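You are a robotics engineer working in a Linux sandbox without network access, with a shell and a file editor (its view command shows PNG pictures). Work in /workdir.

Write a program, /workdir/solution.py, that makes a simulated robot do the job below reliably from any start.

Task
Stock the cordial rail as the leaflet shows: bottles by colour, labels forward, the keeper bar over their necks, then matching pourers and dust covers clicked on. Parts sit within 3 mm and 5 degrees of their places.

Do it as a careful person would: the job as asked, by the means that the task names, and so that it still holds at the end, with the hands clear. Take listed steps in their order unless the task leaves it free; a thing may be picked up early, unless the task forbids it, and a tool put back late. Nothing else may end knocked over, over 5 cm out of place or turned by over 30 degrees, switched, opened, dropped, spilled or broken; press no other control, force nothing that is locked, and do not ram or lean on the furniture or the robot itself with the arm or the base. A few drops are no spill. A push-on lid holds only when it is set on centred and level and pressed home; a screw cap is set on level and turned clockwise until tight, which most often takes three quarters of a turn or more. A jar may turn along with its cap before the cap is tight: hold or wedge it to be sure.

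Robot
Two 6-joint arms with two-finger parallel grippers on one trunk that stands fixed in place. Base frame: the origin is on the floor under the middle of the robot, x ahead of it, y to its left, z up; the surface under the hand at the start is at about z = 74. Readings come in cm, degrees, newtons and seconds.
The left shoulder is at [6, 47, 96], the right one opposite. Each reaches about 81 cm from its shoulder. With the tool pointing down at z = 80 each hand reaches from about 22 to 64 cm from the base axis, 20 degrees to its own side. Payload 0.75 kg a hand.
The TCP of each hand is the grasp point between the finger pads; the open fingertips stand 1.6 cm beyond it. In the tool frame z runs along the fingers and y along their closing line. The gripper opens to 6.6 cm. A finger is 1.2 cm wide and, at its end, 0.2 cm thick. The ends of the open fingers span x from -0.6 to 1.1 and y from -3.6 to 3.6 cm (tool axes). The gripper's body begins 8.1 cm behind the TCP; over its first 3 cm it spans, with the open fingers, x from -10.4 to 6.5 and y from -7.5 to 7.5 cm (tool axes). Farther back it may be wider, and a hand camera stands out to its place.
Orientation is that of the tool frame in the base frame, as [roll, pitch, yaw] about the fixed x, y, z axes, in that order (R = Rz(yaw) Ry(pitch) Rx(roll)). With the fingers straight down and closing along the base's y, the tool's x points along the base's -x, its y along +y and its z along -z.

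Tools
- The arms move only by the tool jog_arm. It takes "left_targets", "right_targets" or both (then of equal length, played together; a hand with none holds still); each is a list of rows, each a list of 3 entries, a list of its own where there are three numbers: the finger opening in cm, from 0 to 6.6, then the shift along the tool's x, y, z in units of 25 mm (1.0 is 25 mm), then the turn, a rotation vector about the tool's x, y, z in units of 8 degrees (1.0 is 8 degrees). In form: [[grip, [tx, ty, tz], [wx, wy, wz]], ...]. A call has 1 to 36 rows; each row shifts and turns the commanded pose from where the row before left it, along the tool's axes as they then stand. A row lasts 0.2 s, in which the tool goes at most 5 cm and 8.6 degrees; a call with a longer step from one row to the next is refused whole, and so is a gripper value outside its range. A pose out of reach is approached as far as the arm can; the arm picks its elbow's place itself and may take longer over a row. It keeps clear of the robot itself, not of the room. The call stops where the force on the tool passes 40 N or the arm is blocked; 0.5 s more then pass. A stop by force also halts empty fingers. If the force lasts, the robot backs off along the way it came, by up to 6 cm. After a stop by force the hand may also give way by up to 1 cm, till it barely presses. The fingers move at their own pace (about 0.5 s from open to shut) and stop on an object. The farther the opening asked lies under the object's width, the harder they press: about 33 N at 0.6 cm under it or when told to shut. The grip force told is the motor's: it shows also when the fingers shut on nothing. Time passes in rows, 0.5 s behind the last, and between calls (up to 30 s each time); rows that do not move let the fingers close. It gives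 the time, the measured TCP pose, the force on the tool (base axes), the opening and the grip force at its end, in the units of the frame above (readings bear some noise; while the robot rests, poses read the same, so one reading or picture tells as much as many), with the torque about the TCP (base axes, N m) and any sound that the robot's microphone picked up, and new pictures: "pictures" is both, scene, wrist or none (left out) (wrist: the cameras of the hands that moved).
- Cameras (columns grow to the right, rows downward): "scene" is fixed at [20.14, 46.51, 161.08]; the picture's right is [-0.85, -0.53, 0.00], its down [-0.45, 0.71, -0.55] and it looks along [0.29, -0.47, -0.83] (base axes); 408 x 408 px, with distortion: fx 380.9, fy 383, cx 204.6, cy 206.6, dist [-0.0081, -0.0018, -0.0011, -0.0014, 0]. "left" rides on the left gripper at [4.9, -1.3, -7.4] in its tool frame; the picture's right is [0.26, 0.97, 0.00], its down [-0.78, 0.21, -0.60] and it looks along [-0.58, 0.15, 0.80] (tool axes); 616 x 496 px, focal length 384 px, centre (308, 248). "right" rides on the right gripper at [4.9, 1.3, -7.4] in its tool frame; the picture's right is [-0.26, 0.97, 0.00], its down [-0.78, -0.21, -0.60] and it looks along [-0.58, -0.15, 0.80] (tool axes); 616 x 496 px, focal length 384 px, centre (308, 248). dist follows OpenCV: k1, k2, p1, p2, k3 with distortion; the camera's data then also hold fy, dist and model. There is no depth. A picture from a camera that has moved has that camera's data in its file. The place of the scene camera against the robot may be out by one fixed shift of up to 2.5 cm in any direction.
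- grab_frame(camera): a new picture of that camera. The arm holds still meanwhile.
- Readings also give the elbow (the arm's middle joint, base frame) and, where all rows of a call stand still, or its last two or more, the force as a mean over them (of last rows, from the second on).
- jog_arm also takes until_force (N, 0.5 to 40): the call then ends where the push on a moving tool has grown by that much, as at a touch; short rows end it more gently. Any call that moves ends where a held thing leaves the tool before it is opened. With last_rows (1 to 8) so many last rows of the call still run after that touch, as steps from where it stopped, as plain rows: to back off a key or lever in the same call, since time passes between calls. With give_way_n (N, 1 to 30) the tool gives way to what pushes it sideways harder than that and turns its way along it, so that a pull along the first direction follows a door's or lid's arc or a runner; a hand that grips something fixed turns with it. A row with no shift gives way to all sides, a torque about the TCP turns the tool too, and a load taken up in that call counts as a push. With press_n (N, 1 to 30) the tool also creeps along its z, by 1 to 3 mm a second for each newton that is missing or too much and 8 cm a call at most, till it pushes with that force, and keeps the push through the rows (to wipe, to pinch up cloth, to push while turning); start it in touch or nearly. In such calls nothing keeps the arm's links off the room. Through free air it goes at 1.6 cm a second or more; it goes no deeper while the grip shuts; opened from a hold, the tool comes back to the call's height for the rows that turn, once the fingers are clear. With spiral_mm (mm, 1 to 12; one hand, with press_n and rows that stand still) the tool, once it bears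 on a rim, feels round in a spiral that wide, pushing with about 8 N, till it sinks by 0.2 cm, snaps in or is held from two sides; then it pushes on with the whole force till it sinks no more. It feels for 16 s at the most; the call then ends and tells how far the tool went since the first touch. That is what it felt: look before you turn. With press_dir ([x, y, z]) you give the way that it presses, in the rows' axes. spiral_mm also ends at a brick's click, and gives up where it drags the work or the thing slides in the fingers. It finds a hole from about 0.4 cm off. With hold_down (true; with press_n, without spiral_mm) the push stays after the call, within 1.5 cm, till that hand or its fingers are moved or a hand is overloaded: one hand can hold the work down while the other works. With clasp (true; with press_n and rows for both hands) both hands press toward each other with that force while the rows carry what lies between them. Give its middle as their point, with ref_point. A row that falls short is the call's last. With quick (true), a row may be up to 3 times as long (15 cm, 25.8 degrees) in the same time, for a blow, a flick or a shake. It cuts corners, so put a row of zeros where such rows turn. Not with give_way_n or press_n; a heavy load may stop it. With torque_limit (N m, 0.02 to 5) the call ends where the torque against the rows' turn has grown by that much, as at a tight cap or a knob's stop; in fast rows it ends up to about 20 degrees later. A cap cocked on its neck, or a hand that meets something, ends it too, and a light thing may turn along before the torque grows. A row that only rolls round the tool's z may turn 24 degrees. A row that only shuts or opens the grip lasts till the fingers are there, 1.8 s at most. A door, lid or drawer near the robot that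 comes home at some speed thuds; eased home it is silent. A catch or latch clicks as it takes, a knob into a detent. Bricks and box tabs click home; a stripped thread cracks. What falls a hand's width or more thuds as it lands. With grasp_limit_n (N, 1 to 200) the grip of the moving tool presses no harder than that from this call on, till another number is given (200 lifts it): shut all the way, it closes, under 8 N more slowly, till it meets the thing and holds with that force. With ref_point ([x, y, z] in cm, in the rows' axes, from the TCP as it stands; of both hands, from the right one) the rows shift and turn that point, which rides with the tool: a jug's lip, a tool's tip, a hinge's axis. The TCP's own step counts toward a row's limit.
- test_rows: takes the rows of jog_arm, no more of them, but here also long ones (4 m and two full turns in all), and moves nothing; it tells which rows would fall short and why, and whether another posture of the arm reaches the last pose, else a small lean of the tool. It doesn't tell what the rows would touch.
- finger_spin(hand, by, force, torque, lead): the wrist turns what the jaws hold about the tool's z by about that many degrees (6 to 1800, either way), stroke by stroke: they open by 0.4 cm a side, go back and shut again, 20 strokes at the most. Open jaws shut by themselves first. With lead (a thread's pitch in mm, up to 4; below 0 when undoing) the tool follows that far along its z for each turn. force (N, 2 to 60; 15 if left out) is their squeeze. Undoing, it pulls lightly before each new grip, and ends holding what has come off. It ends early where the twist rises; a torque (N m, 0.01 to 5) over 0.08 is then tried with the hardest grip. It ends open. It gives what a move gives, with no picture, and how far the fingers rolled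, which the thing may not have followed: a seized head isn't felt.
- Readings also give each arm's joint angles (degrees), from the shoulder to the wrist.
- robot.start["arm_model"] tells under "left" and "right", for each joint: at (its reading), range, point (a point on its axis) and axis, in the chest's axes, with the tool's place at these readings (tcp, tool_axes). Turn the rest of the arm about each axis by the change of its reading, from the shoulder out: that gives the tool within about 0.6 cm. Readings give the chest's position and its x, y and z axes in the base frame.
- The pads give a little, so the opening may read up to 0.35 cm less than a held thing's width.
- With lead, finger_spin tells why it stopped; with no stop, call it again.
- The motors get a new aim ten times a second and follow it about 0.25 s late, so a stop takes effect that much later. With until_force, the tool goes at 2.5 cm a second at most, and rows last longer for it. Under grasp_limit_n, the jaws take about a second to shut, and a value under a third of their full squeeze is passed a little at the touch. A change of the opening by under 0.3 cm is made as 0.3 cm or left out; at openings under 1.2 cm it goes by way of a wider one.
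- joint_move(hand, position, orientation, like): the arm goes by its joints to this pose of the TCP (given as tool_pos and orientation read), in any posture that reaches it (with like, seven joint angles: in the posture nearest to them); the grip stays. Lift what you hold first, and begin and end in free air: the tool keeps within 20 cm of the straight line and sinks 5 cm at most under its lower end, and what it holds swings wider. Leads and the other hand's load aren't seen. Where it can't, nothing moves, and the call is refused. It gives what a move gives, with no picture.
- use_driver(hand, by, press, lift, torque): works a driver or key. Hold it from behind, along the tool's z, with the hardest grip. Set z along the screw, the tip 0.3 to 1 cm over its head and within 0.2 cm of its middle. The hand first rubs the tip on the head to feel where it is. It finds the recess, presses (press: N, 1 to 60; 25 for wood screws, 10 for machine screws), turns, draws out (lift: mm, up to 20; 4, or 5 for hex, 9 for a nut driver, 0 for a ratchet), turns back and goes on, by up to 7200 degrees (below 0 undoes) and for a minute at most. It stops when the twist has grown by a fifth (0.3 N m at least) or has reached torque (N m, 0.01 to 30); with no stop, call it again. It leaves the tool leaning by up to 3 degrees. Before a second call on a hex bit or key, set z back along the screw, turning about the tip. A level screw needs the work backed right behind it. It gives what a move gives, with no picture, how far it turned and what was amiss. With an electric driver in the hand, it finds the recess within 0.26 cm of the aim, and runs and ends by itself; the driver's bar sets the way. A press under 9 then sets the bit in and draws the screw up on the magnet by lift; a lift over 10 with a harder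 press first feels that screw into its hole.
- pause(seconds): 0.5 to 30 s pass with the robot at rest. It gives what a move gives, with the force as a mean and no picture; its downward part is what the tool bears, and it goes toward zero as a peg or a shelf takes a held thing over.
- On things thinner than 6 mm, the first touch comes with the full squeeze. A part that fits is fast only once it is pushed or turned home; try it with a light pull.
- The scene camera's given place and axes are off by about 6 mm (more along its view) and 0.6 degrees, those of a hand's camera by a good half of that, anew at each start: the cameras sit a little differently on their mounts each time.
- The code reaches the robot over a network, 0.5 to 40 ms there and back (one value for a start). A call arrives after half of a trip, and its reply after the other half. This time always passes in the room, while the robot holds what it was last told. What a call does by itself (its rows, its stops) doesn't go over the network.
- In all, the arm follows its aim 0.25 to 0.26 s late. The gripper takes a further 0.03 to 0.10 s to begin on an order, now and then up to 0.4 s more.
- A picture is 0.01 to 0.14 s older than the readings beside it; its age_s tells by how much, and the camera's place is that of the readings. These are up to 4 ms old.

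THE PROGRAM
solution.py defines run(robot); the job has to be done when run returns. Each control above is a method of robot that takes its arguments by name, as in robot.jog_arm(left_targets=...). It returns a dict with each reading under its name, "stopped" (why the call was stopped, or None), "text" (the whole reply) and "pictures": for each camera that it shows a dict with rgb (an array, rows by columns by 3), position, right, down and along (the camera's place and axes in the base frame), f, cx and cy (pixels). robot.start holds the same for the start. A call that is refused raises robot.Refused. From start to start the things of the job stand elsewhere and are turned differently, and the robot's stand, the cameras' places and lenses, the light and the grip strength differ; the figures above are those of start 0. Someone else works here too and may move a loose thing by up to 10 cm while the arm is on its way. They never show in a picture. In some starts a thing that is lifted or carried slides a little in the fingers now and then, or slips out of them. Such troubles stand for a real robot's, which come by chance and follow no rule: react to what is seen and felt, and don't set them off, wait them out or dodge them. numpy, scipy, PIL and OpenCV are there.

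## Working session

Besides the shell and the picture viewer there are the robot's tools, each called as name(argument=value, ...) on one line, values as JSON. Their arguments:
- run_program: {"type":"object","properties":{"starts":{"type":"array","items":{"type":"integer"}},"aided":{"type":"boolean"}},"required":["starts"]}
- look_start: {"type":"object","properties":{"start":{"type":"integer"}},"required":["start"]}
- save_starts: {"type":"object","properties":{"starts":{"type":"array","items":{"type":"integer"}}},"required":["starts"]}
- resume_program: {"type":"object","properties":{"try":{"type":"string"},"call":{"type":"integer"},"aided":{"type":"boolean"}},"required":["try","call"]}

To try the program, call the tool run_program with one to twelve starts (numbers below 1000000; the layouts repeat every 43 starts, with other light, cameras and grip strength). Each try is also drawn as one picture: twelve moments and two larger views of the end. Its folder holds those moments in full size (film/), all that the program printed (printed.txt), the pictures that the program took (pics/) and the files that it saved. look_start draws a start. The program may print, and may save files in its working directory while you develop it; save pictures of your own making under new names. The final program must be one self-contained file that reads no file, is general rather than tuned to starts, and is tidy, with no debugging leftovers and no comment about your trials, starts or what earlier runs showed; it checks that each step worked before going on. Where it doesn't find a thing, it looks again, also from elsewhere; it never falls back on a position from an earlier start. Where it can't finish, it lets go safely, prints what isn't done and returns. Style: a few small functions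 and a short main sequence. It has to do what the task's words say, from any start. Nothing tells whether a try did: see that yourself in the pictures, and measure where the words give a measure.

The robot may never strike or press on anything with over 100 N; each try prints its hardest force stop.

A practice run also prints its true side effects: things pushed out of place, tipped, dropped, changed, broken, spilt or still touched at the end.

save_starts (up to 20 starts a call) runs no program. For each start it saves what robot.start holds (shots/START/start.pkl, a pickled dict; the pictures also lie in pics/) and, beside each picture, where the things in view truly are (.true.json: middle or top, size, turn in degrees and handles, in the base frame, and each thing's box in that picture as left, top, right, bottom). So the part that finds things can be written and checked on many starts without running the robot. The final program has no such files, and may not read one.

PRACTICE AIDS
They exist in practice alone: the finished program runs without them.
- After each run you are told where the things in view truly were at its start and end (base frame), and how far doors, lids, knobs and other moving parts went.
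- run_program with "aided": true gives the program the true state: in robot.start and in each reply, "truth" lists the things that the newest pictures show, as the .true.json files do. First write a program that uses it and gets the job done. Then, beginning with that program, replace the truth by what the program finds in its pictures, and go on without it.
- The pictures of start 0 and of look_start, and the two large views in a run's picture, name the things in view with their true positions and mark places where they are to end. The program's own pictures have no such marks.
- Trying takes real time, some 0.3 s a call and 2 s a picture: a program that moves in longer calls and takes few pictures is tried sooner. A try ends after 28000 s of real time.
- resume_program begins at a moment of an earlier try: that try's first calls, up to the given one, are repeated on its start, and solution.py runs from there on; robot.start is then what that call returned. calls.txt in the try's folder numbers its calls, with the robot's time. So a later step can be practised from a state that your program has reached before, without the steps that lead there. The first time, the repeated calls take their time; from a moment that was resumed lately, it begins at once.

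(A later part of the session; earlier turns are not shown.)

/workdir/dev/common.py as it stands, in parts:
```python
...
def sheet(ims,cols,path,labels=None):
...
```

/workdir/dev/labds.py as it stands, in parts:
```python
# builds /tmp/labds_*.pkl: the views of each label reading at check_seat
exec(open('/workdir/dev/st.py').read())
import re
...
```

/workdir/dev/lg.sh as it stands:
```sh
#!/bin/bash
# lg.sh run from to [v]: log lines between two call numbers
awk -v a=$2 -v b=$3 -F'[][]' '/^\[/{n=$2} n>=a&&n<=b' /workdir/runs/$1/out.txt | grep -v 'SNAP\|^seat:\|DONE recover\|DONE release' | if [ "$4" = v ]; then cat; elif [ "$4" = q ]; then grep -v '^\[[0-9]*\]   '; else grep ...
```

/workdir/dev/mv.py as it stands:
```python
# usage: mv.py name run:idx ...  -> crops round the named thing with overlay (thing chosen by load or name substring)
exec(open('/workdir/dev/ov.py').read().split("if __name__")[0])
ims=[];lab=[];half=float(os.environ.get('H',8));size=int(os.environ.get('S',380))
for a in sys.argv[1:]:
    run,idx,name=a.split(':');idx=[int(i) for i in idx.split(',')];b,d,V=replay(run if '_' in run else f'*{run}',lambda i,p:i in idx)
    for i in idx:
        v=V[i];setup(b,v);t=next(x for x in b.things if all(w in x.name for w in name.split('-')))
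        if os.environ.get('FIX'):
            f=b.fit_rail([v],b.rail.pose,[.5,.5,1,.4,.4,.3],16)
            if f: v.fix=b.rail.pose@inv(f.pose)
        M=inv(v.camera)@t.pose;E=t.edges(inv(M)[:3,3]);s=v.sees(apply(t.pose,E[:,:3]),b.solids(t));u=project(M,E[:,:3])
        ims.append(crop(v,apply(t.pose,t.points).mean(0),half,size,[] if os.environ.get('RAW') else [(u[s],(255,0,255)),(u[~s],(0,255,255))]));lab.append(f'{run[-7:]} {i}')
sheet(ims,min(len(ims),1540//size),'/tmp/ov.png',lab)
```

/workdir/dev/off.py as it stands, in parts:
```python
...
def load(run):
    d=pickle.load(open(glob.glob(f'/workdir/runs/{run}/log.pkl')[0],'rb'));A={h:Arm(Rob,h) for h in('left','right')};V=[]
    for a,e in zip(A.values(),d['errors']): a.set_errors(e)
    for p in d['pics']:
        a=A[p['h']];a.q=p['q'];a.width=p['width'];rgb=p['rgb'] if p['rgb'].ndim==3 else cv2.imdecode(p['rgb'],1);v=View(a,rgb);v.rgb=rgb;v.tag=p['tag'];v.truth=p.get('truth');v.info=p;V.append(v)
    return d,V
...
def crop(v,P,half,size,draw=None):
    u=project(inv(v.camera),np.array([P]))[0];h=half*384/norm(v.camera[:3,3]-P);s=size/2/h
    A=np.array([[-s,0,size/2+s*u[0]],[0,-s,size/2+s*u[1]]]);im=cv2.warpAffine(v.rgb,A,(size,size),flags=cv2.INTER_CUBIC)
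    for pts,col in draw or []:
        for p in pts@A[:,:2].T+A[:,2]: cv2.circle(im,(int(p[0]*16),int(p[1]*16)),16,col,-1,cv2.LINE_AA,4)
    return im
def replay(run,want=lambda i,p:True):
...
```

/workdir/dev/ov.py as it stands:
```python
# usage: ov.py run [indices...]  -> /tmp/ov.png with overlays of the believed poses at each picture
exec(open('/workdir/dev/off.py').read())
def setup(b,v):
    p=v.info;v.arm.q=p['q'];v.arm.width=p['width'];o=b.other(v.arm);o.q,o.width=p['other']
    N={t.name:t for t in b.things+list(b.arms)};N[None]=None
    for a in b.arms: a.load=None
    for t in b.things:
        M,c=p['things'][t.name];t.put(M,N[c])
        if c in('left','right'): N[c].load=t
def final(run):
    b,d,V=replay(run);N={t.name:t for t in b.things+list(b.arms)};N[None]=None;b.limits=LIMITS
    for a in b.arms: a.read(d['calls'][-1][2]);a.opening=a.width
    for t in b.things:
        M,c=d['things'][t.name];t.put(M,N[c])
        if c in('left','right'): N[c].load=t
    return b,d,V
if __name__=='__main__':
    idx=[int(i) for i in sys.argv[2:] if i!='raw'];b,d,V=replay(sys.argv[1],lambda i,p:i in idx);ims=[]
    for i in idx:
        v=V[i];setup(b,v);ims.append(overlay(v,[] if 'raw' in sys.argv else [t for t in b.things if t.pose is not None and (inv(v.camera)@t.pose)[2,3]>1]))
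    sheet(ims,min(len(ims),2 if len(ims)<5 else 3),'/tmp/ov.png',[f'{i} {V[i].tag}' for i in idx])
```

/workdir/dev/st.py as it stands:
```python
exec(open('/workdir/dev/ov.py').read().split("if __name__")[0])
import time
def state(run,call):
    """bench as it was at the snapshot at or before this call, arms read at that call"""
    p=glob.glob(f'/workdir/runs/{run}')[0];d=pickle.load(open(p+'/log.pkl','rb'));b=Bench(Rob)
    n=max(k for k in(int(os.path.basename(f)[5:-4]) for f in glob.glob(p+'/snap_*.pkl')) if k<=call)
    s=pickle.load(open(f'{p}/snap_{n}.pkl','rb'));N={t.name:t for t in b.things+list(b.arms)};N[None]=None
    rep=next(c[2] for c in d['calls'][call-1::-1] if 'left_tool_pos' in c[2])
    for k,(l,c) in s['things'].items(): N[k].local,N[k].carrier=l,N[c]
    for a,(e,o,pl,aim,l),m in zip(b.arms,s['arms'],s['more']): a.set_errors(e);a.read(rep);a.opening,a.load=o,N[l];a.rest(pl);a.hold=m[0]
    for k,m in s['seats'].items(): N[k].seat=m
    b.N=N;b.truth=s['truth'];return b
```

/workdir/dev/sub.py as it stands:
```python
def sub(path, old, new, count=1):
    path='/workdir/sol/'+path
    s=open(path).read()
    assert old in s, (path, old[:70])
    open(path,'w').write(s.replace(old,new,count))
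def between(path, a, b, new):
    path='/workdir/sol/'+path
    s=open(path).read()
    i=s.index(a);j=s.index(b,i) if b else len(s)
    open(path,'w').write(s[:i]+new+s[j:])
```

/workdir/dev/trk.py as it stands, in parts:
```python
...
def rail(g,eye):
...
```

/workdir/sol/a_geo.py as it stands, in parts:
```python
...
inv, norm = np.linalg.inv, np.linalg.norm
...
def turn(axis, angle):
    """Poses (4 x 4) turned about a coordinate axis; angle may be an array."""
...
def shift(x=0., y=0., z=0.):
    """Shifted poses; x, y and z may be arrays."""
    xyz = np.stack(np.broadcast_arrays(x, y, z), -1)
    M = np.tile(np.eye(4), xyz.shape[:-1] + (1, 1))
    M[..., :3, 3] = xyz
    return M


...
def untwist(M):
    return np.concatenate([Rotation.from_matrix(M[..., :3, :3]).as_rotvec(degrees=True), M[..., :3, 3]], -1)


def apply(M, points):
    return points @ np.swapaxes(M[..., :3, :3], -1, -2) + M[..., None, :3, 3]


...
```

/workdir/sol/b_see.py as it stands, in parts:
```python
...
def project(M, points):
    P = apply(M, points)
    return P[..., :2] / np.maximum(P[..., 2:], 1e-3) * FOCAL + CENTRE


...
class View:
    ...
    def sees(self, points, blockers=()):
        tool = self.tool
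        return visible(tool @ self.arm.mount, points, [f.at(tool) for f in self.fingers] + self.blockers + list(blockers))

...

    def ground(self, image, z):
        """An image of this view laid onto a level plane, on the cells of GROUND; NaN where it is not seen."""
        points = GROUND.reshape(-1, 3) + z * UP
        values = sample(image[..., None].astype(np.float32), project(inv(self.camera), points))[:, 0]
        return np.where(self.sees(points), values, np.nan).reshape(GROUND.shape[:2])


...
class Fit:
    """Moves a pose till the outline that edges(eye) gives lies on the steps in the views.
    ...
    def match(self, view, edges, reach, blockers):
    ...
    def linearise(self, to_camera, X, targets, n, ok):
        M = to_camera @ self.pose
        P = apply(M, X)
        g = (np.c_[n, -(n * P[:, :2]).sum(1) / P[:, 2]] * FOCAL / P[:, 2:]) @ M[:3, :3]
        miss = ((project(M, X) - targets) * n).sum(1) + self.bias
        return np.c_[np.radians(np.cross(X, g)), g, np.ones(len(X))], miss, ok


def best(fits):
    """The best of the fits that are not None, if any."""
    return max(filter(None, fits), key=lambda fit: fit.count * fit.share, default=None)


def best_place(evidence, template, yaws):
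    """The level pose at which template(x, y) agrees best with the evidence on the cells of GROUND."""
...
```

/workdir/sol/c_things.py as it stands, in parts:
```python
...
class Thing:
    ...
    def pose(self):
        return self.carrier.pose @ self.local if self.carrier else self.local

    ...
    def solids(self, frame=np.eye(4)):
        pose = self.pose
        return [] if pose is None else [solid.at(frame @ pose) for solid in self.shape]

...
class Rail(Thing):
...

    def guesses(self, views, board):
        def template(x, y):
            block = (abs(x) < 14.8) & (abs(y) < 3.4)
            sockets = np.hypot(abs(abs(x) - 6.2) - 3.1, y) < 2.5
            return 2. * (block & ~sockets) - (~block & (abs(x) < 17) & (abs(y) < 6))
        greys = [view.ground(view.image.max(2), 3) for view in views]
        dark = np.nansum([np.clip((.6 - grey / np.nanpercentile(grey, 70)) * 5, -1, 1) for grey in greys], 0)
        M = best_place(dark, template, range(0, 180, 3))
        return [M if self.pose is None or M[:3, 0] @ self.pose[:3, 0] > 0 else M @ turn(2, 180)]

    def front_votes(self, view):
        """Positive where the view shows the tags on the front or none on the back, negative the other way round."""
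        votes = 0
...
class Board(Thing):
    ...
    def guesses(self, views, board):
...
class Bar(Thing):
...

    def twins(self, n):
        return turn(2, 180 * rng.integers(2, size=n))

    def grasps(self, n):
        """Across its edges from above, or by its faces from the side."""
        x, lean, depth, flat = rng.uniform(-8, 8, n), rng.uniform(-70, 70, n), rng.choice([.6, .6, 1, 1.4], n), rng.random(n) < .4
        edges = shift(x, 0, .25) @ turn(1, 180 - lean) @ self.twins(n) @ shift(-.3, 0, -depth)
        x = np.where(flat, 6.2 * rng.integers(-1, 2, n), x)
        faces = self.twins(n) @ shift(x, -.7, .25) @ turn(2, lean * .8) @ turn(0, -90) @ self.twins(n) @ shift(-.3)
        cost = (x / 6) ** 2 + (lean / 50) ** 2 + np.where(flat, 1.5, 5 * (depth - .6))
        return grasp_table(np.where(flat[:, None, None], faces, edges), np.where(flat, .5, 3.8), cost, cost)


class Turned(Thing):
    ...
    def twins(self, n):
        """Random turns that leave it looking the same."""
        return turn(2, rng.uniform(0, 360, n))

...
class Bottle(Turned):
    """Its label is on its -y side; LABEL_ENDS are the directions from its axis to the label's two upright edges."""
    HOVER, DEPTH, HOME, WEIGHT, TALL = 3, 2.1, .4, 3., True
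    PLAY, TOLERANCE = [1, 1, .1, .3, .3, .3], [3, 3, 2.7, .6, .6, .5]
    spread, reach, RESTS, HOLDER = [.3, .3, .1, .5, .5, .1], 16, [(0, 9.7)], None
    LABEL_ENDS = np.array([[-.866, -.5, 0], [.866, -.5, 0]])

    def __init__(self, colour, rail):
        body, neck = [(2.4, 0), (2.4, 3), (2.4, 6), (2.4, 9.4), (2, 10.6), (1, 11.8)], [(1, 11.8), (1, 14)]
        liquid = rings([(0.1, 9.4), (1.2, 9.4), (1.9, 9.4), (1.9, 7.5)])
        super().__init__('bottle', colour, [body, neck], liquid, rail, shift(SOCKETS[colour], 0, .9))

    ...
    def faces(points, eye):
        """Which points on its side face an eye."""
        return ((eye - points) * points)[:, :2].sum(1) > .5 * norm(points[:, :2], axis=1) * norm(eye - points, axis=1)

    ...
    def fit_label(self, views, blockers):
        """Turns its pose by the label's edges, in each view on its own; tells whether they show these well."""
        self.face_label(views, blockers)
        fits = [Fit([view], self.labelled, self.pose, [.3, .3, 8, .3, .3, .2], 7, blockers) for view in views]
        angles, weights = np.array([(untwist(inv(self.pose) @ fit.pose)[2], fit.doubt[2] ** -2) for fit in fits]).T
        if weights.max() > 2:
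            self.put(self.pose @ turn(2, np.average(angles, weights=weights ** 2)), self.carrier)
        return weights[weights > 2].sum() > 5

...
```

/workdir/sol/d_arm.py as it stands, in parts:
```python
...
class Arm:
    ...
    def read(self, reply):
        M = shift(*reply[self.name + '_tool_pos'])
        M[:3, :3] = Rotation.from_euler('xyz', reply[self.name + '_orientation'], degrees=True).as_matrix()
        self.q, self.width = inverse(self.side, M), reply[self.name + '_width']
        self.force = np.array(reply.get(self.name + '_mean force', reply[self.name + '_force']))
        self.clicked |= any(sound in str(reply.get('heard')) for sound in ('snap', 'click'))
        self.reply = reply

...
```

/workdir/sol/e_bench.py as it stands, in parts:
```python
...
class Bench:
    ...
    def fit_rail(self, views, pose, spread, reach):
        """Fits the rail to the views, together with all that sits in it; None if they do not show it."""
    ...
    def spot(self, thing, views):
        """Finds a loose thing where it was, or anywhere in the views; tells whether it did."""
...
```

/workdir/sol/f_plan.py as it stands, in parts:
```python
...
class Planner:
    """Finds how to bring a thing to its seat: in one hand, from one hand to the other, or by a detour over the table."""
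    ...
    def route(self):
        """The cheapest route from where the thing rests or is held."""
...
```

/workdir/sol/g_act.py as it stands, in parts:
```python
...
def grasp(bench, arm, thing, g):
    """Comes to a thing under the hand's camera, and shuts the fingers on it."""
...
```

```bash
cd /workdir; cp -r sol sol_bak5; cat > /tmp/e1.py <<'E'
exec(open('/workdir/dev/sub.py').read())
sub('c_things.py','''    def guesses(self, views, board):
        return [board.pose @ board.BAR]
''','''    def guesses(self, views, board):
        """Its place on the board, and at some heights the place where the views have edges on its outline and none on its face."""
        def template(x, y):
            inside = np.min([14.7 - abs(x), 1.9 - abs(y)] + [np.hypot(x - middle, y) - r for middle, r in self.HOLES], 0)
            rim, beside = abs(inside) < .3, abs(abs(inside) - .75) < .25
            return rim / rim.sum() - beside / beside.sum()
        poses = [board.pose @ board.BAR]
        for z in (0, 1, 2):
            evidence = np.nansum([view.ground(view.edginess(), z + .4) for view in views], 0)
            poses.append(shift(z=z) @ best_place(evidence, template, range(0, 180, 2)))
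        return poses
''')
sub('b_see.py','''    def ground(self, image, z):''','''    def edginess(self):
        """An image that is 1 near clear edges and 0 on plain faces."""
        slopes = [cv2.Sobel(self.image, -1, *order) for order in ((1, 0), (0, 1))]
        return cv2.GaussianBlur(np.clip(np.hypot(*slopes).max(2) / 30 - .4, 0, 1), (0, 0), 2)

    def ground(self, image, z):''')
E
python3 /tmp/e1.py; cat > /tmp/t1.py <<'E'
exec(open('/workdir/dev/st.py').read())
b,d,V=replay('040_start35',lambda i,p:90<=i<132)
for i0 in range(90,130,3):
    vs=V[i0:i0+3];setup(b,vs[0]);t=b.bar;t0=time.time()
    G=t.guesses(vs,b.board);t1=time.time()
    T=shift(52.9,-8.4,74)@turn(2,1)
    print(i0,[round(v.sees(apply(T,t.outline)).mean(),1) for v in vs],round(t1-t0,1))
    for M in G[1:]:
        f=Fit(vs,t.edges,M,[3,3,3,.5,.5,.5],22,b.solids(t));print('   ',untwist(M)[2:],'->',untwist(f.pose),f.count,round(f.share,2))
E
python3 /tmp/t1.py
```

```text
90 [np.float64(0.9), np.float64(0.6), np.float64(1.0)] 0.8
    [ 0.  53.  -8.5 74. ] -> [ 3.03  0.36  0.75 52.99 -8.59 74.02] 451 0.86
    [ 4.  52.5 -7.5 75. ] -> [ 2.96  0.35  0.76 52.99 -8.59 74.03] 452 0.86
    [ 0.  51.5 -8.  76. ] -> [-4.53 -5.76  0.94 51.91 -8.31 76.01] 219 0.41
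93 [np.float64(0.5), np.float64(0.9), np.float64(0.6)] 0.8
    [ 2.  53.  -8.5 74. ] -> [ 2.3   0.3   0.7  52.99 -8.59 73.98] 380 0.95
    [ 4.  52.5 -8.  75. ] -> [ 2.39  0.35  0.69 52.99 -8.59 73.99] 379 0.94
    [90.  75.5 -1.  76. ] -> [ 0.7   1.2  89.61 75.84 -1.25 76.23] 115 0.21
96 [np.float64(0.7), np.float64(1.0), np.float64(0.9)] 0.8
    [ 0.  53.  -8.5 74. ] -> [-3.66 -0.04  0.89 52.94 -8.47 74.14] 401 0.76
    [176.   52.5 -10.   75. ] -> [ -0.02  -3.71 175.62  52.88 -10.14  74.79] 218 0.41
    [  0.  52. -21.  76.] -> [ -4.86  -2.74  -2.9   51.75 -20.92  75.97] 118 0.36
99 [np.float64(1.0), np.float64(1.0), np.float64(1.0)] 0.8
    [ 0.  53.  -8.5 74. ] -> [-4.99 -0.08  0.89 52.96 -8.46 74.19] 531 0.86
    [ 0. 53. -9. 75.] -> [-4.93 -0.06  0.9  52.96 -8.46 74.19] 533 0.87
    [176.   52.5 -21.   76. ] -> [ -2.14   1.2  175.99  52.22 -20.88  75.8 ] 126 0.4
102 [np.float64(1.0), np.float64(0.6), np.float64(1.0)] 0.8
    [ 0.  53.  -8.5 74. ] -> [ 2.51 -0.05  1.13 52.95 -8.46 74.16] 425 0.87
    [ 0.  52.  -7.5 75. ] -> [ 2.48 -0.03  1.11 52.93 -8.44 74.19] 426 0.87
    [ 2.  51.5 -6.5 76. ] -> [ 1.12 -1.59  4.96 52.25 -7.23 75.15] 206 0.43
105 [np.float64(0.8), np.float64(0.4), np.float64(0.8)] 0.8
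    [ 0. 53. -8. 74.] -> [ 5.22  0.89  0.59 53.   -8.52 73.98] 320 0.8
    [ 0.  52.5 -8.  75. ] -> [ 4.96  0.89  0.59 53.   -8.52 73.98] 325 0.81
    [ 0.  52.  -7.5 76. ] -> [ 4.62  0.93  0.59 52.97 -8.51 74.02] 341 0.86
108 [np.float64(1.0), np.float64(0.8), np.float64(1.0)] 0.8
    [ 0.  53.  -8.5 74. ] -> [ 1.09 -0.03  0.93 52.94 -8.45 74.14] 505 0.87
    [ 0.  52.5 -9.  75. ] -> [ 1.09 -0.03  0.93 52.94 -8.45 74.14] 502 0.86
    [176.   46.5 -21.   76. ] -> [ -0.05   3.31 175.62  46.78 -20.38  76.24] 182 0.41
111 [np.float64(1.0), np.float64(0.9), np.float64(0.4)] 0.8
    [ 0.  53.  -8.5 74. ] -> [-3.63  0.03  0.88 52.94 -8.43 74.16] 458 0.92
    [176.  52. -21.  75.] -> [ -0.47 -10.44 175.39  51.75 -20.95  75.3 ] 132 0.47
    [170.   52.  -21.5  76. ] -> [  5.06   2.95 171.36  51.95 -21.34  75.8 ] 97 0.3
114 [np.float64(0.8), np.float64(1.0), np.float64(0.2)] 0.8
    [ 0.  53.  -8.5 74. ] -> [ 1.84  0.11  0.92 52.89 -8.54 74.19] 383 0.94
    [ 2. 52. -8. 75.] -> [ 1.89 -0.01  0.96 52.88 -8.53 74.22] 380 0.93
    [ 0.  50.5 -8.  76. ] -> [ 1.03  1.78  0.57 51.29 -8.24 75.16] 189 0.45
117 [np.float64(0.3), np.float64(0.0), np.float64(0.0)] 0.8
    [28. 56. 32. 74.] -> [-1.78 -0.09 28.46 55.87 32.64 74.46] 165 0.33
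    [30.  48.  13.5 75. ] -> [ 5.04  1.16 29.68 47.96 13.5  74.73] 103 0.2
    [30. 51.  9. 76.] -> [-0.13  0.71 29.43 51.67  9.39 76.08] 13 1.0
120 [np.float64(1.0), np.float64(0.5), np.float64(0.5)] 0.8
    [ 0.  53.  -8.5 74. ] -> [-1.09 -0.11  1.07 52.92 -8.38 74.06] 343 0.81
    [ 0.  52.  -9.5 75. ] -> [-6.72 -3.44 -2.32 52.73 -9.53 75.21] 224 0.5
    [  2.  46. -11.  76.] -> [-10.53   1.09   2.67  46.35 -10.94  76.43] 183 0.34
123 [np.float64(1.0), np.float64(0.9), np.float64(0.0)] 0.8
    [30.  49.5 14.  74. ] -> [ 0.67 -0.79 31.77 49.56 13.49 74.15] 26 0.08
    [30.  49.  14.5 75. ] -> [ 1.    0.24 29.43 49.17 14.15 74.57] 139 0.3
    [30.  53.   9.5 76. ] -> [ 0.25  0.49 30.48 52.76  9.45 75.95] 13 0.48
126 [np.float64(0.8), np.float64(0.2), np.float64(0.9)] 0.8
    [ 0.  53.  -8.5 74. ] -> [-3.2  -0.13  0.84 52.95 -8.44 74.15] 334 0.81
    [  0.   52.5 -10.   75. ] -> [-6.51 -1.29 -0.95 52.81 -9.62 75.  ] 164 0.39
    [176.  52. -21.  76.] -> [ -7.07   3.07 176.27  51.83 -20.82  75.76] 100 0.43
129 [np.float64(0.0), np.float64(0.4), np.float64(0.0)] 0.8
    [178.   52.5 -29.   74. ] -> [  1.35   3.7  176.33  51.78 -28.14  74.61] 137 0.41
    [176.  52. -21.  75.] -> [ -0.22   0.38 175.73  51.87 -20.73  74.8 ] 58 0.46
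    [176.   51.5 -21.   76. ] -> [  6.68   2.35 174.23  51.6  -20.7   76.33] 71 0.31
```

```bash
cd /workdir; cat > /tmp/e2.py <<'E'
exec(open('/workdir/dev/sub.py').read())
between('c_things.py','''        """Its place on the board, and at some''','''    def twins(self, n):
        return turn(2, 180''','''        """Its place on the board, and those where the views have edges on its outline and none beside that."""
        def template(x, y):
            inside = np.min([14.7 - abs(x), 1.9 - abs(y)] + [np.hypot(x - middle, y) - r for middle, r in self.HOLES], 0)
            rim, beside = abs(inside) < .3, abs(abs(inside) - .75) < .25
            return rim / rim.sum() - beside / beside.sum()
        poses = [board.pose @ board.BAR]
        for z in (0, 1, 2, 3):
            evidence = np.nansum([view.ground(view.edginess(), z + .4) for view in views], 0)
            fit = Fit(views, self.edges, shift(z=z) @ best_place(evidence, template, range(0, 180, 2)), [.5, 3, 3, .5, .5, .5])
            poses += [fit.pose] * bool(fit.count > 120 and fit.share > .55)
        return poses

''')
sub('c_things.py',"rng.choice([.6, .6, 1, 1.4], n)","rng.uniform(0, 1.6, n).clip(.6)")
E
python3 /tmp/e2.py; cat > /tmp/t1.py <<'E'
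exec(open('/workdir/dev/st.py').read())
b,d,V=replay('040_start35',lambda i,p:90<=i<160)
for i0 in range(90,158,3):
    vs=V[i0:i0+3];setup(b,vs[0]);t=b.bar;t0=time.time()
    ok=b.spot(t,vs);t1=time.time()
    T=shift(52.9,-8.4,74)@turn(2,1)
    print(i0,[float(round(v.sees(apply(T,t.outline)).mean(),1)) for v in vs],round(t1-t0,1),ok and untwist(t.pose))
    if i0==90:
        r=Planner(b,t).route();M=t.pose@r.grasp.pose;print(r.cost,r.arm.name,r.detour,r.take is not None,r.grasp.width,r.grasp.opening,r.grasp.pose[:3,3],M[:3,2])
E
python3 /tmp/t1.py; cat dev/labds.py; cat dev/lab.py
```

```text
90 [0.9, 0.6, 1.0] 1.6 [ 0.77  0.19  0.81 52.98 -8.59 74.08]
12.434939028927374 right False True 3.8 5.4 [-3.18 -0.    1.57] [ 0.33  0.02 -0.94]
93 [0.5, 0.9, 0.6] 1.6 [ 0.86  0.11  0.79 53.   -8.62 73.94]
96 [0.7, 1.0, 0.9] 1.5 [-1.25  0.07  0.94 52.93 -8.46 74.18]
99 [1.0, 1.0, 1.0] 1.7 [-1.2   0.13  0.91 52.98 -8.45 74.25]
102 [1.0, 0.6, 1.0] 1.6 [ 0.94 -0.26  1.27 52.95 -8.47 74.16]
105 [0.8, 0.4, 0.8] 1.5 [ 0.05  0.35  0.75 52.93 -8.51 74.08]
108 [1.0, 0.8, 1.0] 1.6 [ 0.65 -0.04  0.92 52.94 -8.45 74.14]
111 [1.0, 0.9, 0.4] 1.5 [-0.41  0.04  0.89 52.93 -8.41 74.23]
114 [0.8, 1.0, 0.2] 1.6 [ 0.46  0.11  0.95 52.9  -8.54 74.21]
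117 [0.3, 0.0, 0.0] 1.3 False
120 [1.0, 0.5, 0.5] 1.5 [-0.63 -0.09  1.07 52.91 -8.38 74.07]
123 [1.0, 0.9, 0.0] 1.3 False
126 [0.8, 0.2, 0.9] 1.5 [-0.74 -0.14  0.83 53.02 -8.41 74.06]
129 [0.0, 0.4, 0.0] 1.3 False
132 [0.0, 0.8, 0.0] 1.3 False
135 [0.0, 0.0, 0.6] 1.3 False
138 [0.0, 0.0, 0.0] 1.2 False
141 [0.0, 0.0, 0.0] 1.2 False
144 [0.0, 0.0, 0.0] 1.2 False
147 [0.0, 0.0, 0.0] 1.2 False
150 [0.0, 0.0, 0.0] 1.2 False
153 [0.0, 0.0, 0.0] 1.2 False
156 [1.0, 0.6, 0.8] 1.5 [-0.1   0.08  0.92 53.01 -8.59 73.97]
# builds /tmp/labds_*.pkl: the views of each label reading at check_seat
exec(open('/workdir/dev/st.py').read())
import re
def cases(runs):
    for p in sorted(sum((glob.glob(f'/workdir/runs/{r}') for r in runs),[])):
        L=open(p+'/out.txt').read().splitlines();run=os.path.basename(p)
        d=pickle.load(open(p+'/log.pkl','rb'));calls=np.array([x['call'] for x in d['pics']])
        C=[]
        for i,l in enumerate(L):
            m=re.search(r'\[(\d+)\] LABEL (\w+) bottle extra (\d) err ([-\d.]+)',l)
            if m and 'check_seat' in L[i+1] and abs(float(m.group(4)))<10:
                k=int(np.searchsorted(calls,int(m.group(1)),'right'));C.append((m.group(2),list(range(k-2-int(m.group(3)),k)),float(m.group(4))))
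        want={i for c in C for i in c[1]}
        b,d,V=replay(run,lambda i,p:i in want)
        for col,idx,err in C:
            views=[V[i] for i in idx];setup(b,views[-1]);t=next(t for t in b.bottles if t.colour==col)
            for v in views[:2]:
                f=b.fit_rail([v],b.rail.pose,[.5,.5,1,.4,.4,.3],16)
                if f: v.fix=b.rail.pose@inv(f.pose)
            b.refit(t,views[:2],t.PLAY,11)
            T=views[-1].truth;ry=untwist(b.rail.pose)[2];true=T[dict(green='apple',red='cherry',yellow='lemon',blue='blueberry')[col]+' cordial bottle']['yaw']+wrap(2*(ry-T['cordial rail']['yaw']))/2
            yield run,idx,b,t,views,true,err
if __name__=='__main__':
    rows=[]
    for run,idx,b,t,views,true,err in cases(sys.argv[2:]):
        blockers=[s.grown(.4) for s in b.solids(t)];t.face_label(views,blockers)
        for i,v in zip(idx,views):
            f=Fit([v],t.labelled,t.pose,[.3,.3,8,.3,.3,.2],7,blockers);eye=(inv(f.pose)@v.camera)[:3,3]
            rows.append((run,i,t.colour,wrap(untwist(f.pose)[2]-true),f.doubt[2]**-2,f.count,f.share,np.degrees(np.arctan2(eye[0],-eye[1])),np.degrees(np.arctan2(eye[2]-5,norm(eye[:2]))),norm(eye-5*UP),f.bias,idx[0]))
    pickle.dump(rows,open(sys.argv[1],'wb'))
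import glob,re,sys,numpy as np
E=[];F=[]
for f in sorted(sum((glob.glob(f'/workdir/runs/{r}_*/out.txt') for r in sys.argv[1:]),[])):
    L=open(f).read().splitlines();rail=[l for l in L if 'END rail' in l]
    if not rail: continue
    ty=lambda l: float(re.search(r'truth \(\[.*?\], ([-\d.]+)',l).group(1))
    for i,l in enumerate(L):
        m=re.search(r'LABEL (\w+) bottle extra (\d) err ([-\d.]+)',l)
        if m and 'check_seat' in L[i+1]:
            E.append(float(m.group(3)))
            if abs(E[-1])>2: print(f[14:-8],l)
        if re.search(r'END \w+ bottle',l):
            e=(ty(l)-ty(rail[0])+180)%360-180
            if abs(e)<30: F.append(e)
            if 2.5<abs(e)<30: print('   FINAL',f[14:-8],l.split()[2],e)
print(len(E),np.mean(E),np.std(E));print(len(F),np.std(F),np.unique(F,return_counts=True))
```

```bash
cd /workdir; ls /tmp/labds* 2>/dev/null; cat > /tmp/t2.py <<'E'
import pickle,glob,numpy as np
R=sum((pickle.load(open(f,'rb')) for f in glob.glob('/tmp/labds*.pkl')),[])
A=np.array([r[3:11] for r in R],float);print(len(A))
err,w,cnt,sh,az,el,dist,bias=A.T
for lo,hi in((0,15),(15,25),(25,35),(35,45),(45,70),(70,85),(85,100),(100,180)):
    m=(abs(az)>=lo)&(abs(az)<hi)&(w>2);print(lo,hi,m.sum(),np.sqrt(np.mean(err[m]**2)).round(2),np.median(w[m]).round(1))
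for lo,hi in((0,15),(15,25),(25,35),(35,45),(45,70)):
    m=(el>=lo)&(el<hi)&(w>2);print('el',lo,hi,m.sum(),np.sqrt(np.mean(err[m]**2)).round(2),np.median(w[m]).round(1))
E
python3 /tmp/t2.py
```

```text
0Traceback (most recent call last):
  File "/tmp/t2.py", line 4, in <module>
    err,w,cnt,sh,az,el,dist,bias=A.T
    ^^^^^^^^^^^^^^^^^^^^^^^^^^^^
ValueError: not enough values to unpack (expected 8, got 0)
```

```bash
cd /workdir; nproc; (python3 dev/labds.py /tmp/labds_a.pkl '038_start1[0-7]' & python3 dev/labds.py /tmp/labds_b.pkl '038_start1[89]' '038_start2*' & python3 dev/labds.py /tmp/labds_c.pkl '040_start2*' 040_start30 & python3 dev/labds.py /tmp/labds_d.pkl '040_start3[1-6]' & wait); python3 /tmp/t2.py
```

```text
2
365
0 15 2 1.88 3.3
15 25 15 2.07 3.8
25 35 24 1.39 5.0
35 45 29 0.94 6.9
45 70 77 0.89 4.3
70 85 12 1.11 3.8
85 100 9 1.34 3.0
100 180 0 nan nan
el 0 15 16 0.94 2.7
el 15 25 63 0.97 4.3
el 25 35 75 1.41 4.8
el 35 45 13 0.96 4.5
el 45 70 1 0.01 9.6
numpy/_core/fromnumeric.py:3860: RuntimeWarning: Mean of empty slice.
  return _methods._mean(a, axis=axis, dtype=dtype,
numpy/_core/_methods.py:144: RuntimeWarning: invalid value encountered in scalar divide
  ret = ret.dtype.type(ret / rcount)
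```

```bash
cd /workdir; cat > /tmp/t2.py <<'E'
import pickle,glob,numpy as np,collections
R=sum((pickle.load(open(f,'rb')) for f in glob.glob('/tmp/labds*.pkl')),[])
C=collections.defaultdict(list)
for r in R: C[r[0],r[-1]].append(r[3:11])
for a,b_,thr in((0,.01,5),(.7,.25,5),(.75,.2,5),(.75,.2,6),(.75,.2,8),(.8,.15,5)):
    E=[];n=0
    for k,v in C.items():
        err,w,cnt,sh,az,el,dist,bias=np.array(v).T;f=np.cos(np.radians(abs(az)-60));w=w*np.clip((f-a)/b_,.1,1)
        if w[w>2].sum()>thr: E.append(np.average(err,weights=w**2))
        else: n+=1
    E=np.array(E);print(a,b_,thr,len(E),n,E.std().round(2),np.sort(abs(E))[-6:].round(1))
E
python3 /tmp/t2.py
```

```text
0 0.01 5 105 18 1.07 [2.1 2.6 2.6 2.8 3.  3. ]
0.7 0.25 5 83 40 0.94 [1.7 1.7 1.7 1.9 2.  3. ]
0.75 0.2 5 82 41 0.94 [1.7 1.7 1.7 1.8 2.  3. ]
0.75 0.2 6 64 59 0.95 [1.6 1.7 1.7 1.7 2.  3. ]
0.75 0.2 8 39 84 1.06 [1.6 1.7 1.7 1.7 2.  3. ]
0.8 0.15 5 74 49 0.93 [1.6 1.7 1.7 1.7 2.  3. ]
```

```bash
cd /workdir; cat > /tmp/e3.py <<'E'
exec(open('/workdir/dev/sub.py').read())
sub('c_things.py','''        if weights.max() > 2:
''','''        eyes = np.array([(inv(self.pose) @ view.camera)[:3, 3] * [1, 1, 0] for view in views])
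        weights *= np.interp((eyes @ self.LABEL_ENDS.T).max(1) / norm(eyes, axis=1), [.72, .95], [.1, 1])
        if weights.max() > 1:
''')
sub('c_things.py','''"""Turns its pose by the label's edges, in each view on its own; tells whether they show these well."""''','''"""Turns its pose by the label's edges, most by the views that face one squarely; tells whether they show these well."""''')
sub('c_things.py','[3, 3, 2.7, .6, .6, .5]','[3, 3, 2.4, .6, .6, .5]')
E
python3 /tmp/e3.py; for x in "040_start30 325 350" "040_start31 95 120" "040_start36 92 112" "040_start36 415 460"; do echo "== $x"; W=190 bash dev/lg.sh $x; done
```

```text
== 040_start30 325 350
[327] DONE pick green bottle [41.33 40.58 96.26] yaw -84.1 tilt 0.9 truth ([41.4, 40.5, 96.2], -84.0, 1) t 744
[340] DONE carry green bottle [49.43 15.94 86.51] yaw -90.1 tilt 0.4 truth ([49.5, 15.8, 86.5], -90.0, 1) t 759
[344] anchor 125 0.71 [0.2 -0.15 0.19 -0.06 0.04 -0.09] cam [40.34 2.71 96.99]
[344] anchor 298 0.59 [0.44 -0.12 0.03 -0.04 -0.01 -0.1] cam [27.64 16.04 92.69]
[344] fit green bottle NONE 75 0.34 pic 66
[344] FAIL aim the green bottle is not seen in the hand
[350] ROUTE green bottle 0.2 left w 2.0 0.0 3.6 tilt 8 cam under at [0.1 0.15 13.57] -> tilt 8 cam under at [0.1 0.15 13.57] cpu 0.1
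== 040_start31 95 120
[96] anchor 313 0.93 [-0.17 -0.01 -0.13 -0. 0.02 0.04] cam [29.86 -10.4 112.57]
[108] DONE carry blue bottle [56.2 -1.4 86.54] yaw -24.4 tilt 0.3 truth ([56.1, -0.8, 86.4], -26.0, 1) t 412
[113] anchor 96 0.94 [-0.31 -0.08 -0.05 -0.04 -0.03 0.03] cam [35.74 -1.12 94.36]
[113] anchor 103 0.78 [-0.23 -0.29 -0.3 0.06 -0.03 -0.01] cam [53.08 -17.59 92.69]
[113] fit blue bottle NONE 67 0.3 pic 35
[113] FAIL aim the blue bottle is not seen in the hand
[119] ROUTE blue bottle 1.9 left w 2.0 0.0 3.6 tilt 46 cam over at [-0.33 0.01 12.98] -> tilt 46 cam over at [-0.33 0.01 12.98] cpu 0.1
== 040_start36 92 112
[102] DONE carry blue bottle [56.93 0.38 86.43] yaw -72.5 tilt 0.1 truth ([57.3, 0.6, 86.3], -71.0, 0) t 383
[107] anchor 105 0.77 [-0.13 0.06 -0.14 -0.01 -0.01 -0.09] cam [64.28 -15.88 94.88]
[107] anchor 192 0.74 [-0.12 -0.34 -0.4 0.01 -0.19 -0.05] cam [40.2 -6.23 90.23]
[107] fit blue bottle NONE 84 0.38 pic 35
[107] FAIL aim the blue bottle is not seen in the hand
[107] ROUTE blue bottle 1.9 left w 2.0 0.0 3.6 tilt 45 cam over at [-0.42 -0.09 13.12] -> tilt 45 cam over at [-0.42 -0.09 13.12] cpu 0.1
[111] anchor 191 0.91 [0.07 0.09 -0.08 0.02 0.04 0.02] cam [53.22 -13.5 112.07]
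== 040_start36 415 460
[426] DONE carry green bottle [51.37 18.15 86.57] yaw -72.1 tilt 0.1 truth ([51.7, 18.4, 86.1], -71.0, 1) t 890
[430] anchor 180 0.58 [0.26 -0.48 -0.46 0.03 0.01 -0.08] cam [31.48 15.65 91.24]
[430] anchor 78 0.53 [0.11 -0.25 0.18 0.06 -0.02 -0.05] cam [44.48 2.89 91.6]
[430] fit green bottle NONE 85 0.37 pic 74
[430] FAIL aim the green bottle is not seen in the hand
[436] ROUTE green bottle 0.2 left w 2.0 0.0 3.6 tilt 11 cam under at [0.18 0.13 13.63] -> tilt 10 cam under at [0.18 0.13 13.63] cpu 0.1
[450] DONE carry green bottle [51.37 18.2 86.5] yaw -72.0 tilt 0.2 truth ([51.7, 18.4, 86.0], -71.0, 1) t 944
[454] anchor 95 0.6 [0.2 0.04 0.06 -0. -0.01 -0.07] cam [42.38 2.86 90.21]
[454] anchor 183 0.57 [0.29 -0. 0.2 -0.07 -0.01 -0.06] cam [28.9 17.33 91.65]
[454] fit green bottle NONE 85 0.36 pic 76
[454] FAIL aim the green bottle is not seen in the hand
[460] ROUTE green bottle 0.2 left w 2.0 0.0 3.6 tilt 11 cam under at [0.18 0.13 13.63] -> tilt 10 cam under at [0.18 0.13 13.63] cpu 0.1
```

```bash
cd /workdir; FIX=1 H=10 python3 dev/mv.py 040_start30:65,66:green-bottle 040_start31:34,35:blue-bottle 040_start36:34,35:blue-bottle 040_start36:73,74:green-bottle
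```

```text
(no output)
```

View /tmp/ov.png

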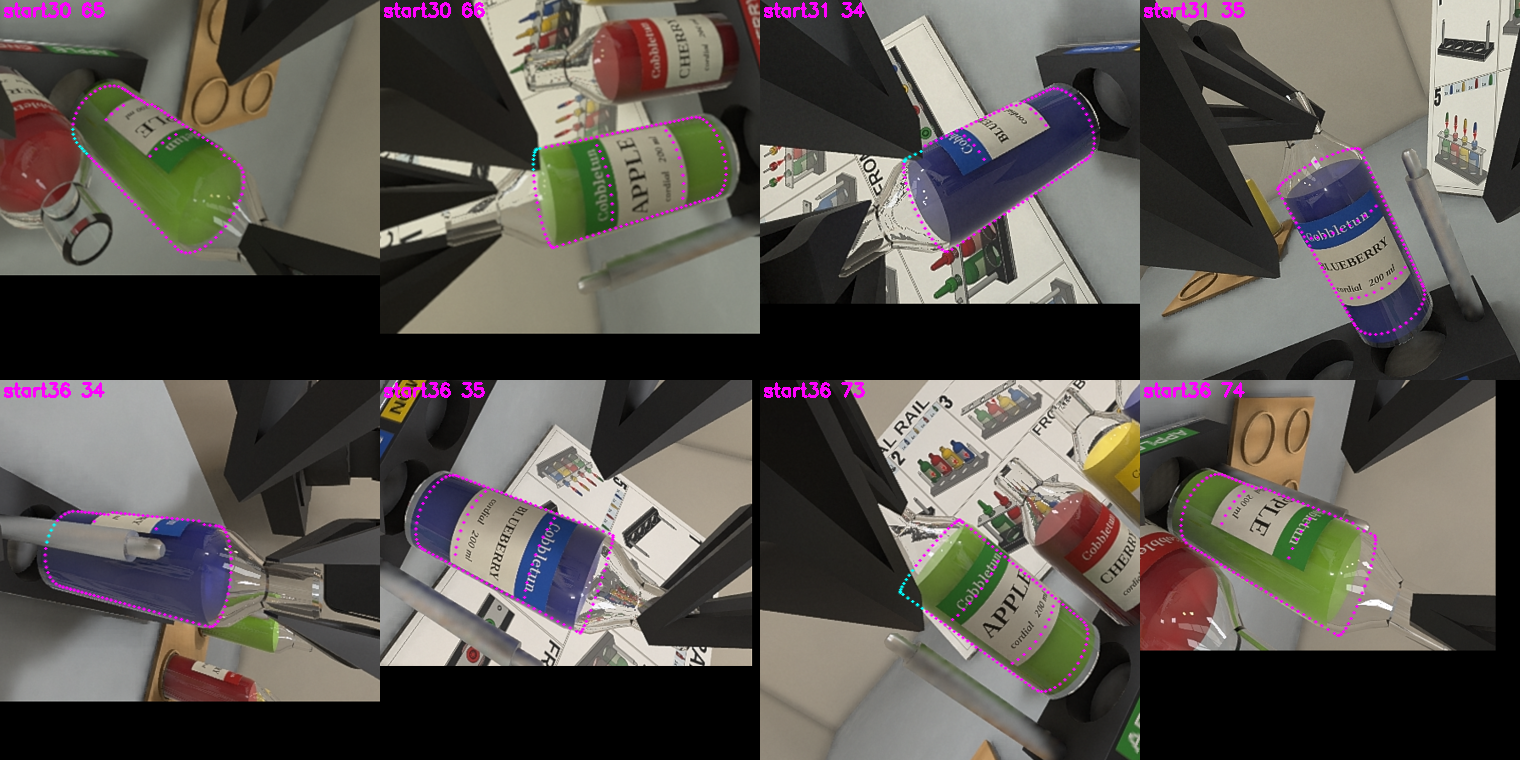

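```bash
cd /workdir; cat > /tmp/t3.py <<'E'
exec(open('/workdir/dev/st.py').read())
ims=[]
for run,idx,col in(('040_start30',(65,66),'green'),('040_start31',(34,35),'blue'),('040_start36',(34,35),'blue'),('040_start36',(73,74),'green')):
    b,d,V=replay(run,lambda i,p:i in idx);vs=[V[i] for i in idx];setup(b,vs[-1]);t=next(x for x in b.bottles if x.colour==col)
    for v in vs:
        f=b.fit_rail([v],b.rail.pose,[.5,.5,1,.4,.4,.3],16);v.fix=b.rail.pose@inv(f.pose)
    arm=t.carrier;pads=arm.pose@shift(.3,0,.9);F=[]
    for drop in(0,.7,1.4,2):
        for k in(0,-1,1):
            M=shift(z=-drop)@pads@turn(1,k*100/t.size)@inv(pads)@t.pose
            f=Fit(vs,t.edges,M,[3,3,.1,.4,.4,.4],16,b.solids(t));F.append(f)
    for f in sorted(F,key=lambda f:-f.count)[:3]: print(run,f.count,round(f.share,2),untwist(inv(t.pose)@f.pose),round(f.bias,2))
    f=best(F)
    for v in vs:
        tc,X,tg,n,ok=f.match(v,t.edges,2,b.solids(t));J,miss,ok=f.linearise(tc,X,tg,n,ok);good=ok&(abs(miss)<1.2);u=project(tc@f.pose,X)
        ims.append(crop(v,apply(f.pose,t.points).mean(0),8,380,[(u[good],(255,0,255)),(u[~good],(0,255,255))]))
sheet(ims,4,'/tmp/ov.png')
E
python3 /tmp/t3.py
```

```text
040_start30 79 0.36 [-0.67  0.07 -0.   -0.   -0.21 -0.17] 0.02
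040_start30 75 0.34 [-0.69  0.05 -0.    0.   -0.21 -0.16] 0.02
040_start30 54 0.24 [-3.74  3.57 -0.06 -0.56 -0.91  0.04] 0.08
040_start31 77 0.34 [-0.09 -1.24  0.    0.09 -0.11 -0.53] -0.02
040_start31 67 0.3 [-0.14 -1.46  0.    0.11 -0.11 -0.16] -0.04
040_start31 62 0.27 [ 0.75 -5.22  0.06  1.05  0.19 -0.37] 0.23
040_start36 84 0.38 [-0.44  0.17  0.    0.06  0.04 -0.38] -0.01
040_start36 84 0.38 [-0.42  0.17  0.    0.06  0.04 -0.38] -0.01
040_start36 57 0.26 [-1.14  8.85 -0.05 -1.29 -0.12 -0.23] 0.1
040_start36 85 0.37 [-0.13  0.55 -0.    0.09 -0.08 -0.41] -0.0
040_start36 85 0.37 [-0.82 -0.22 -0.    0.21 -0.18 -0.53] -0.11
040_start36 54 0.26 [ 2.28 -2.77  0.01  0.7   0.74 -0.59] 0.15
```

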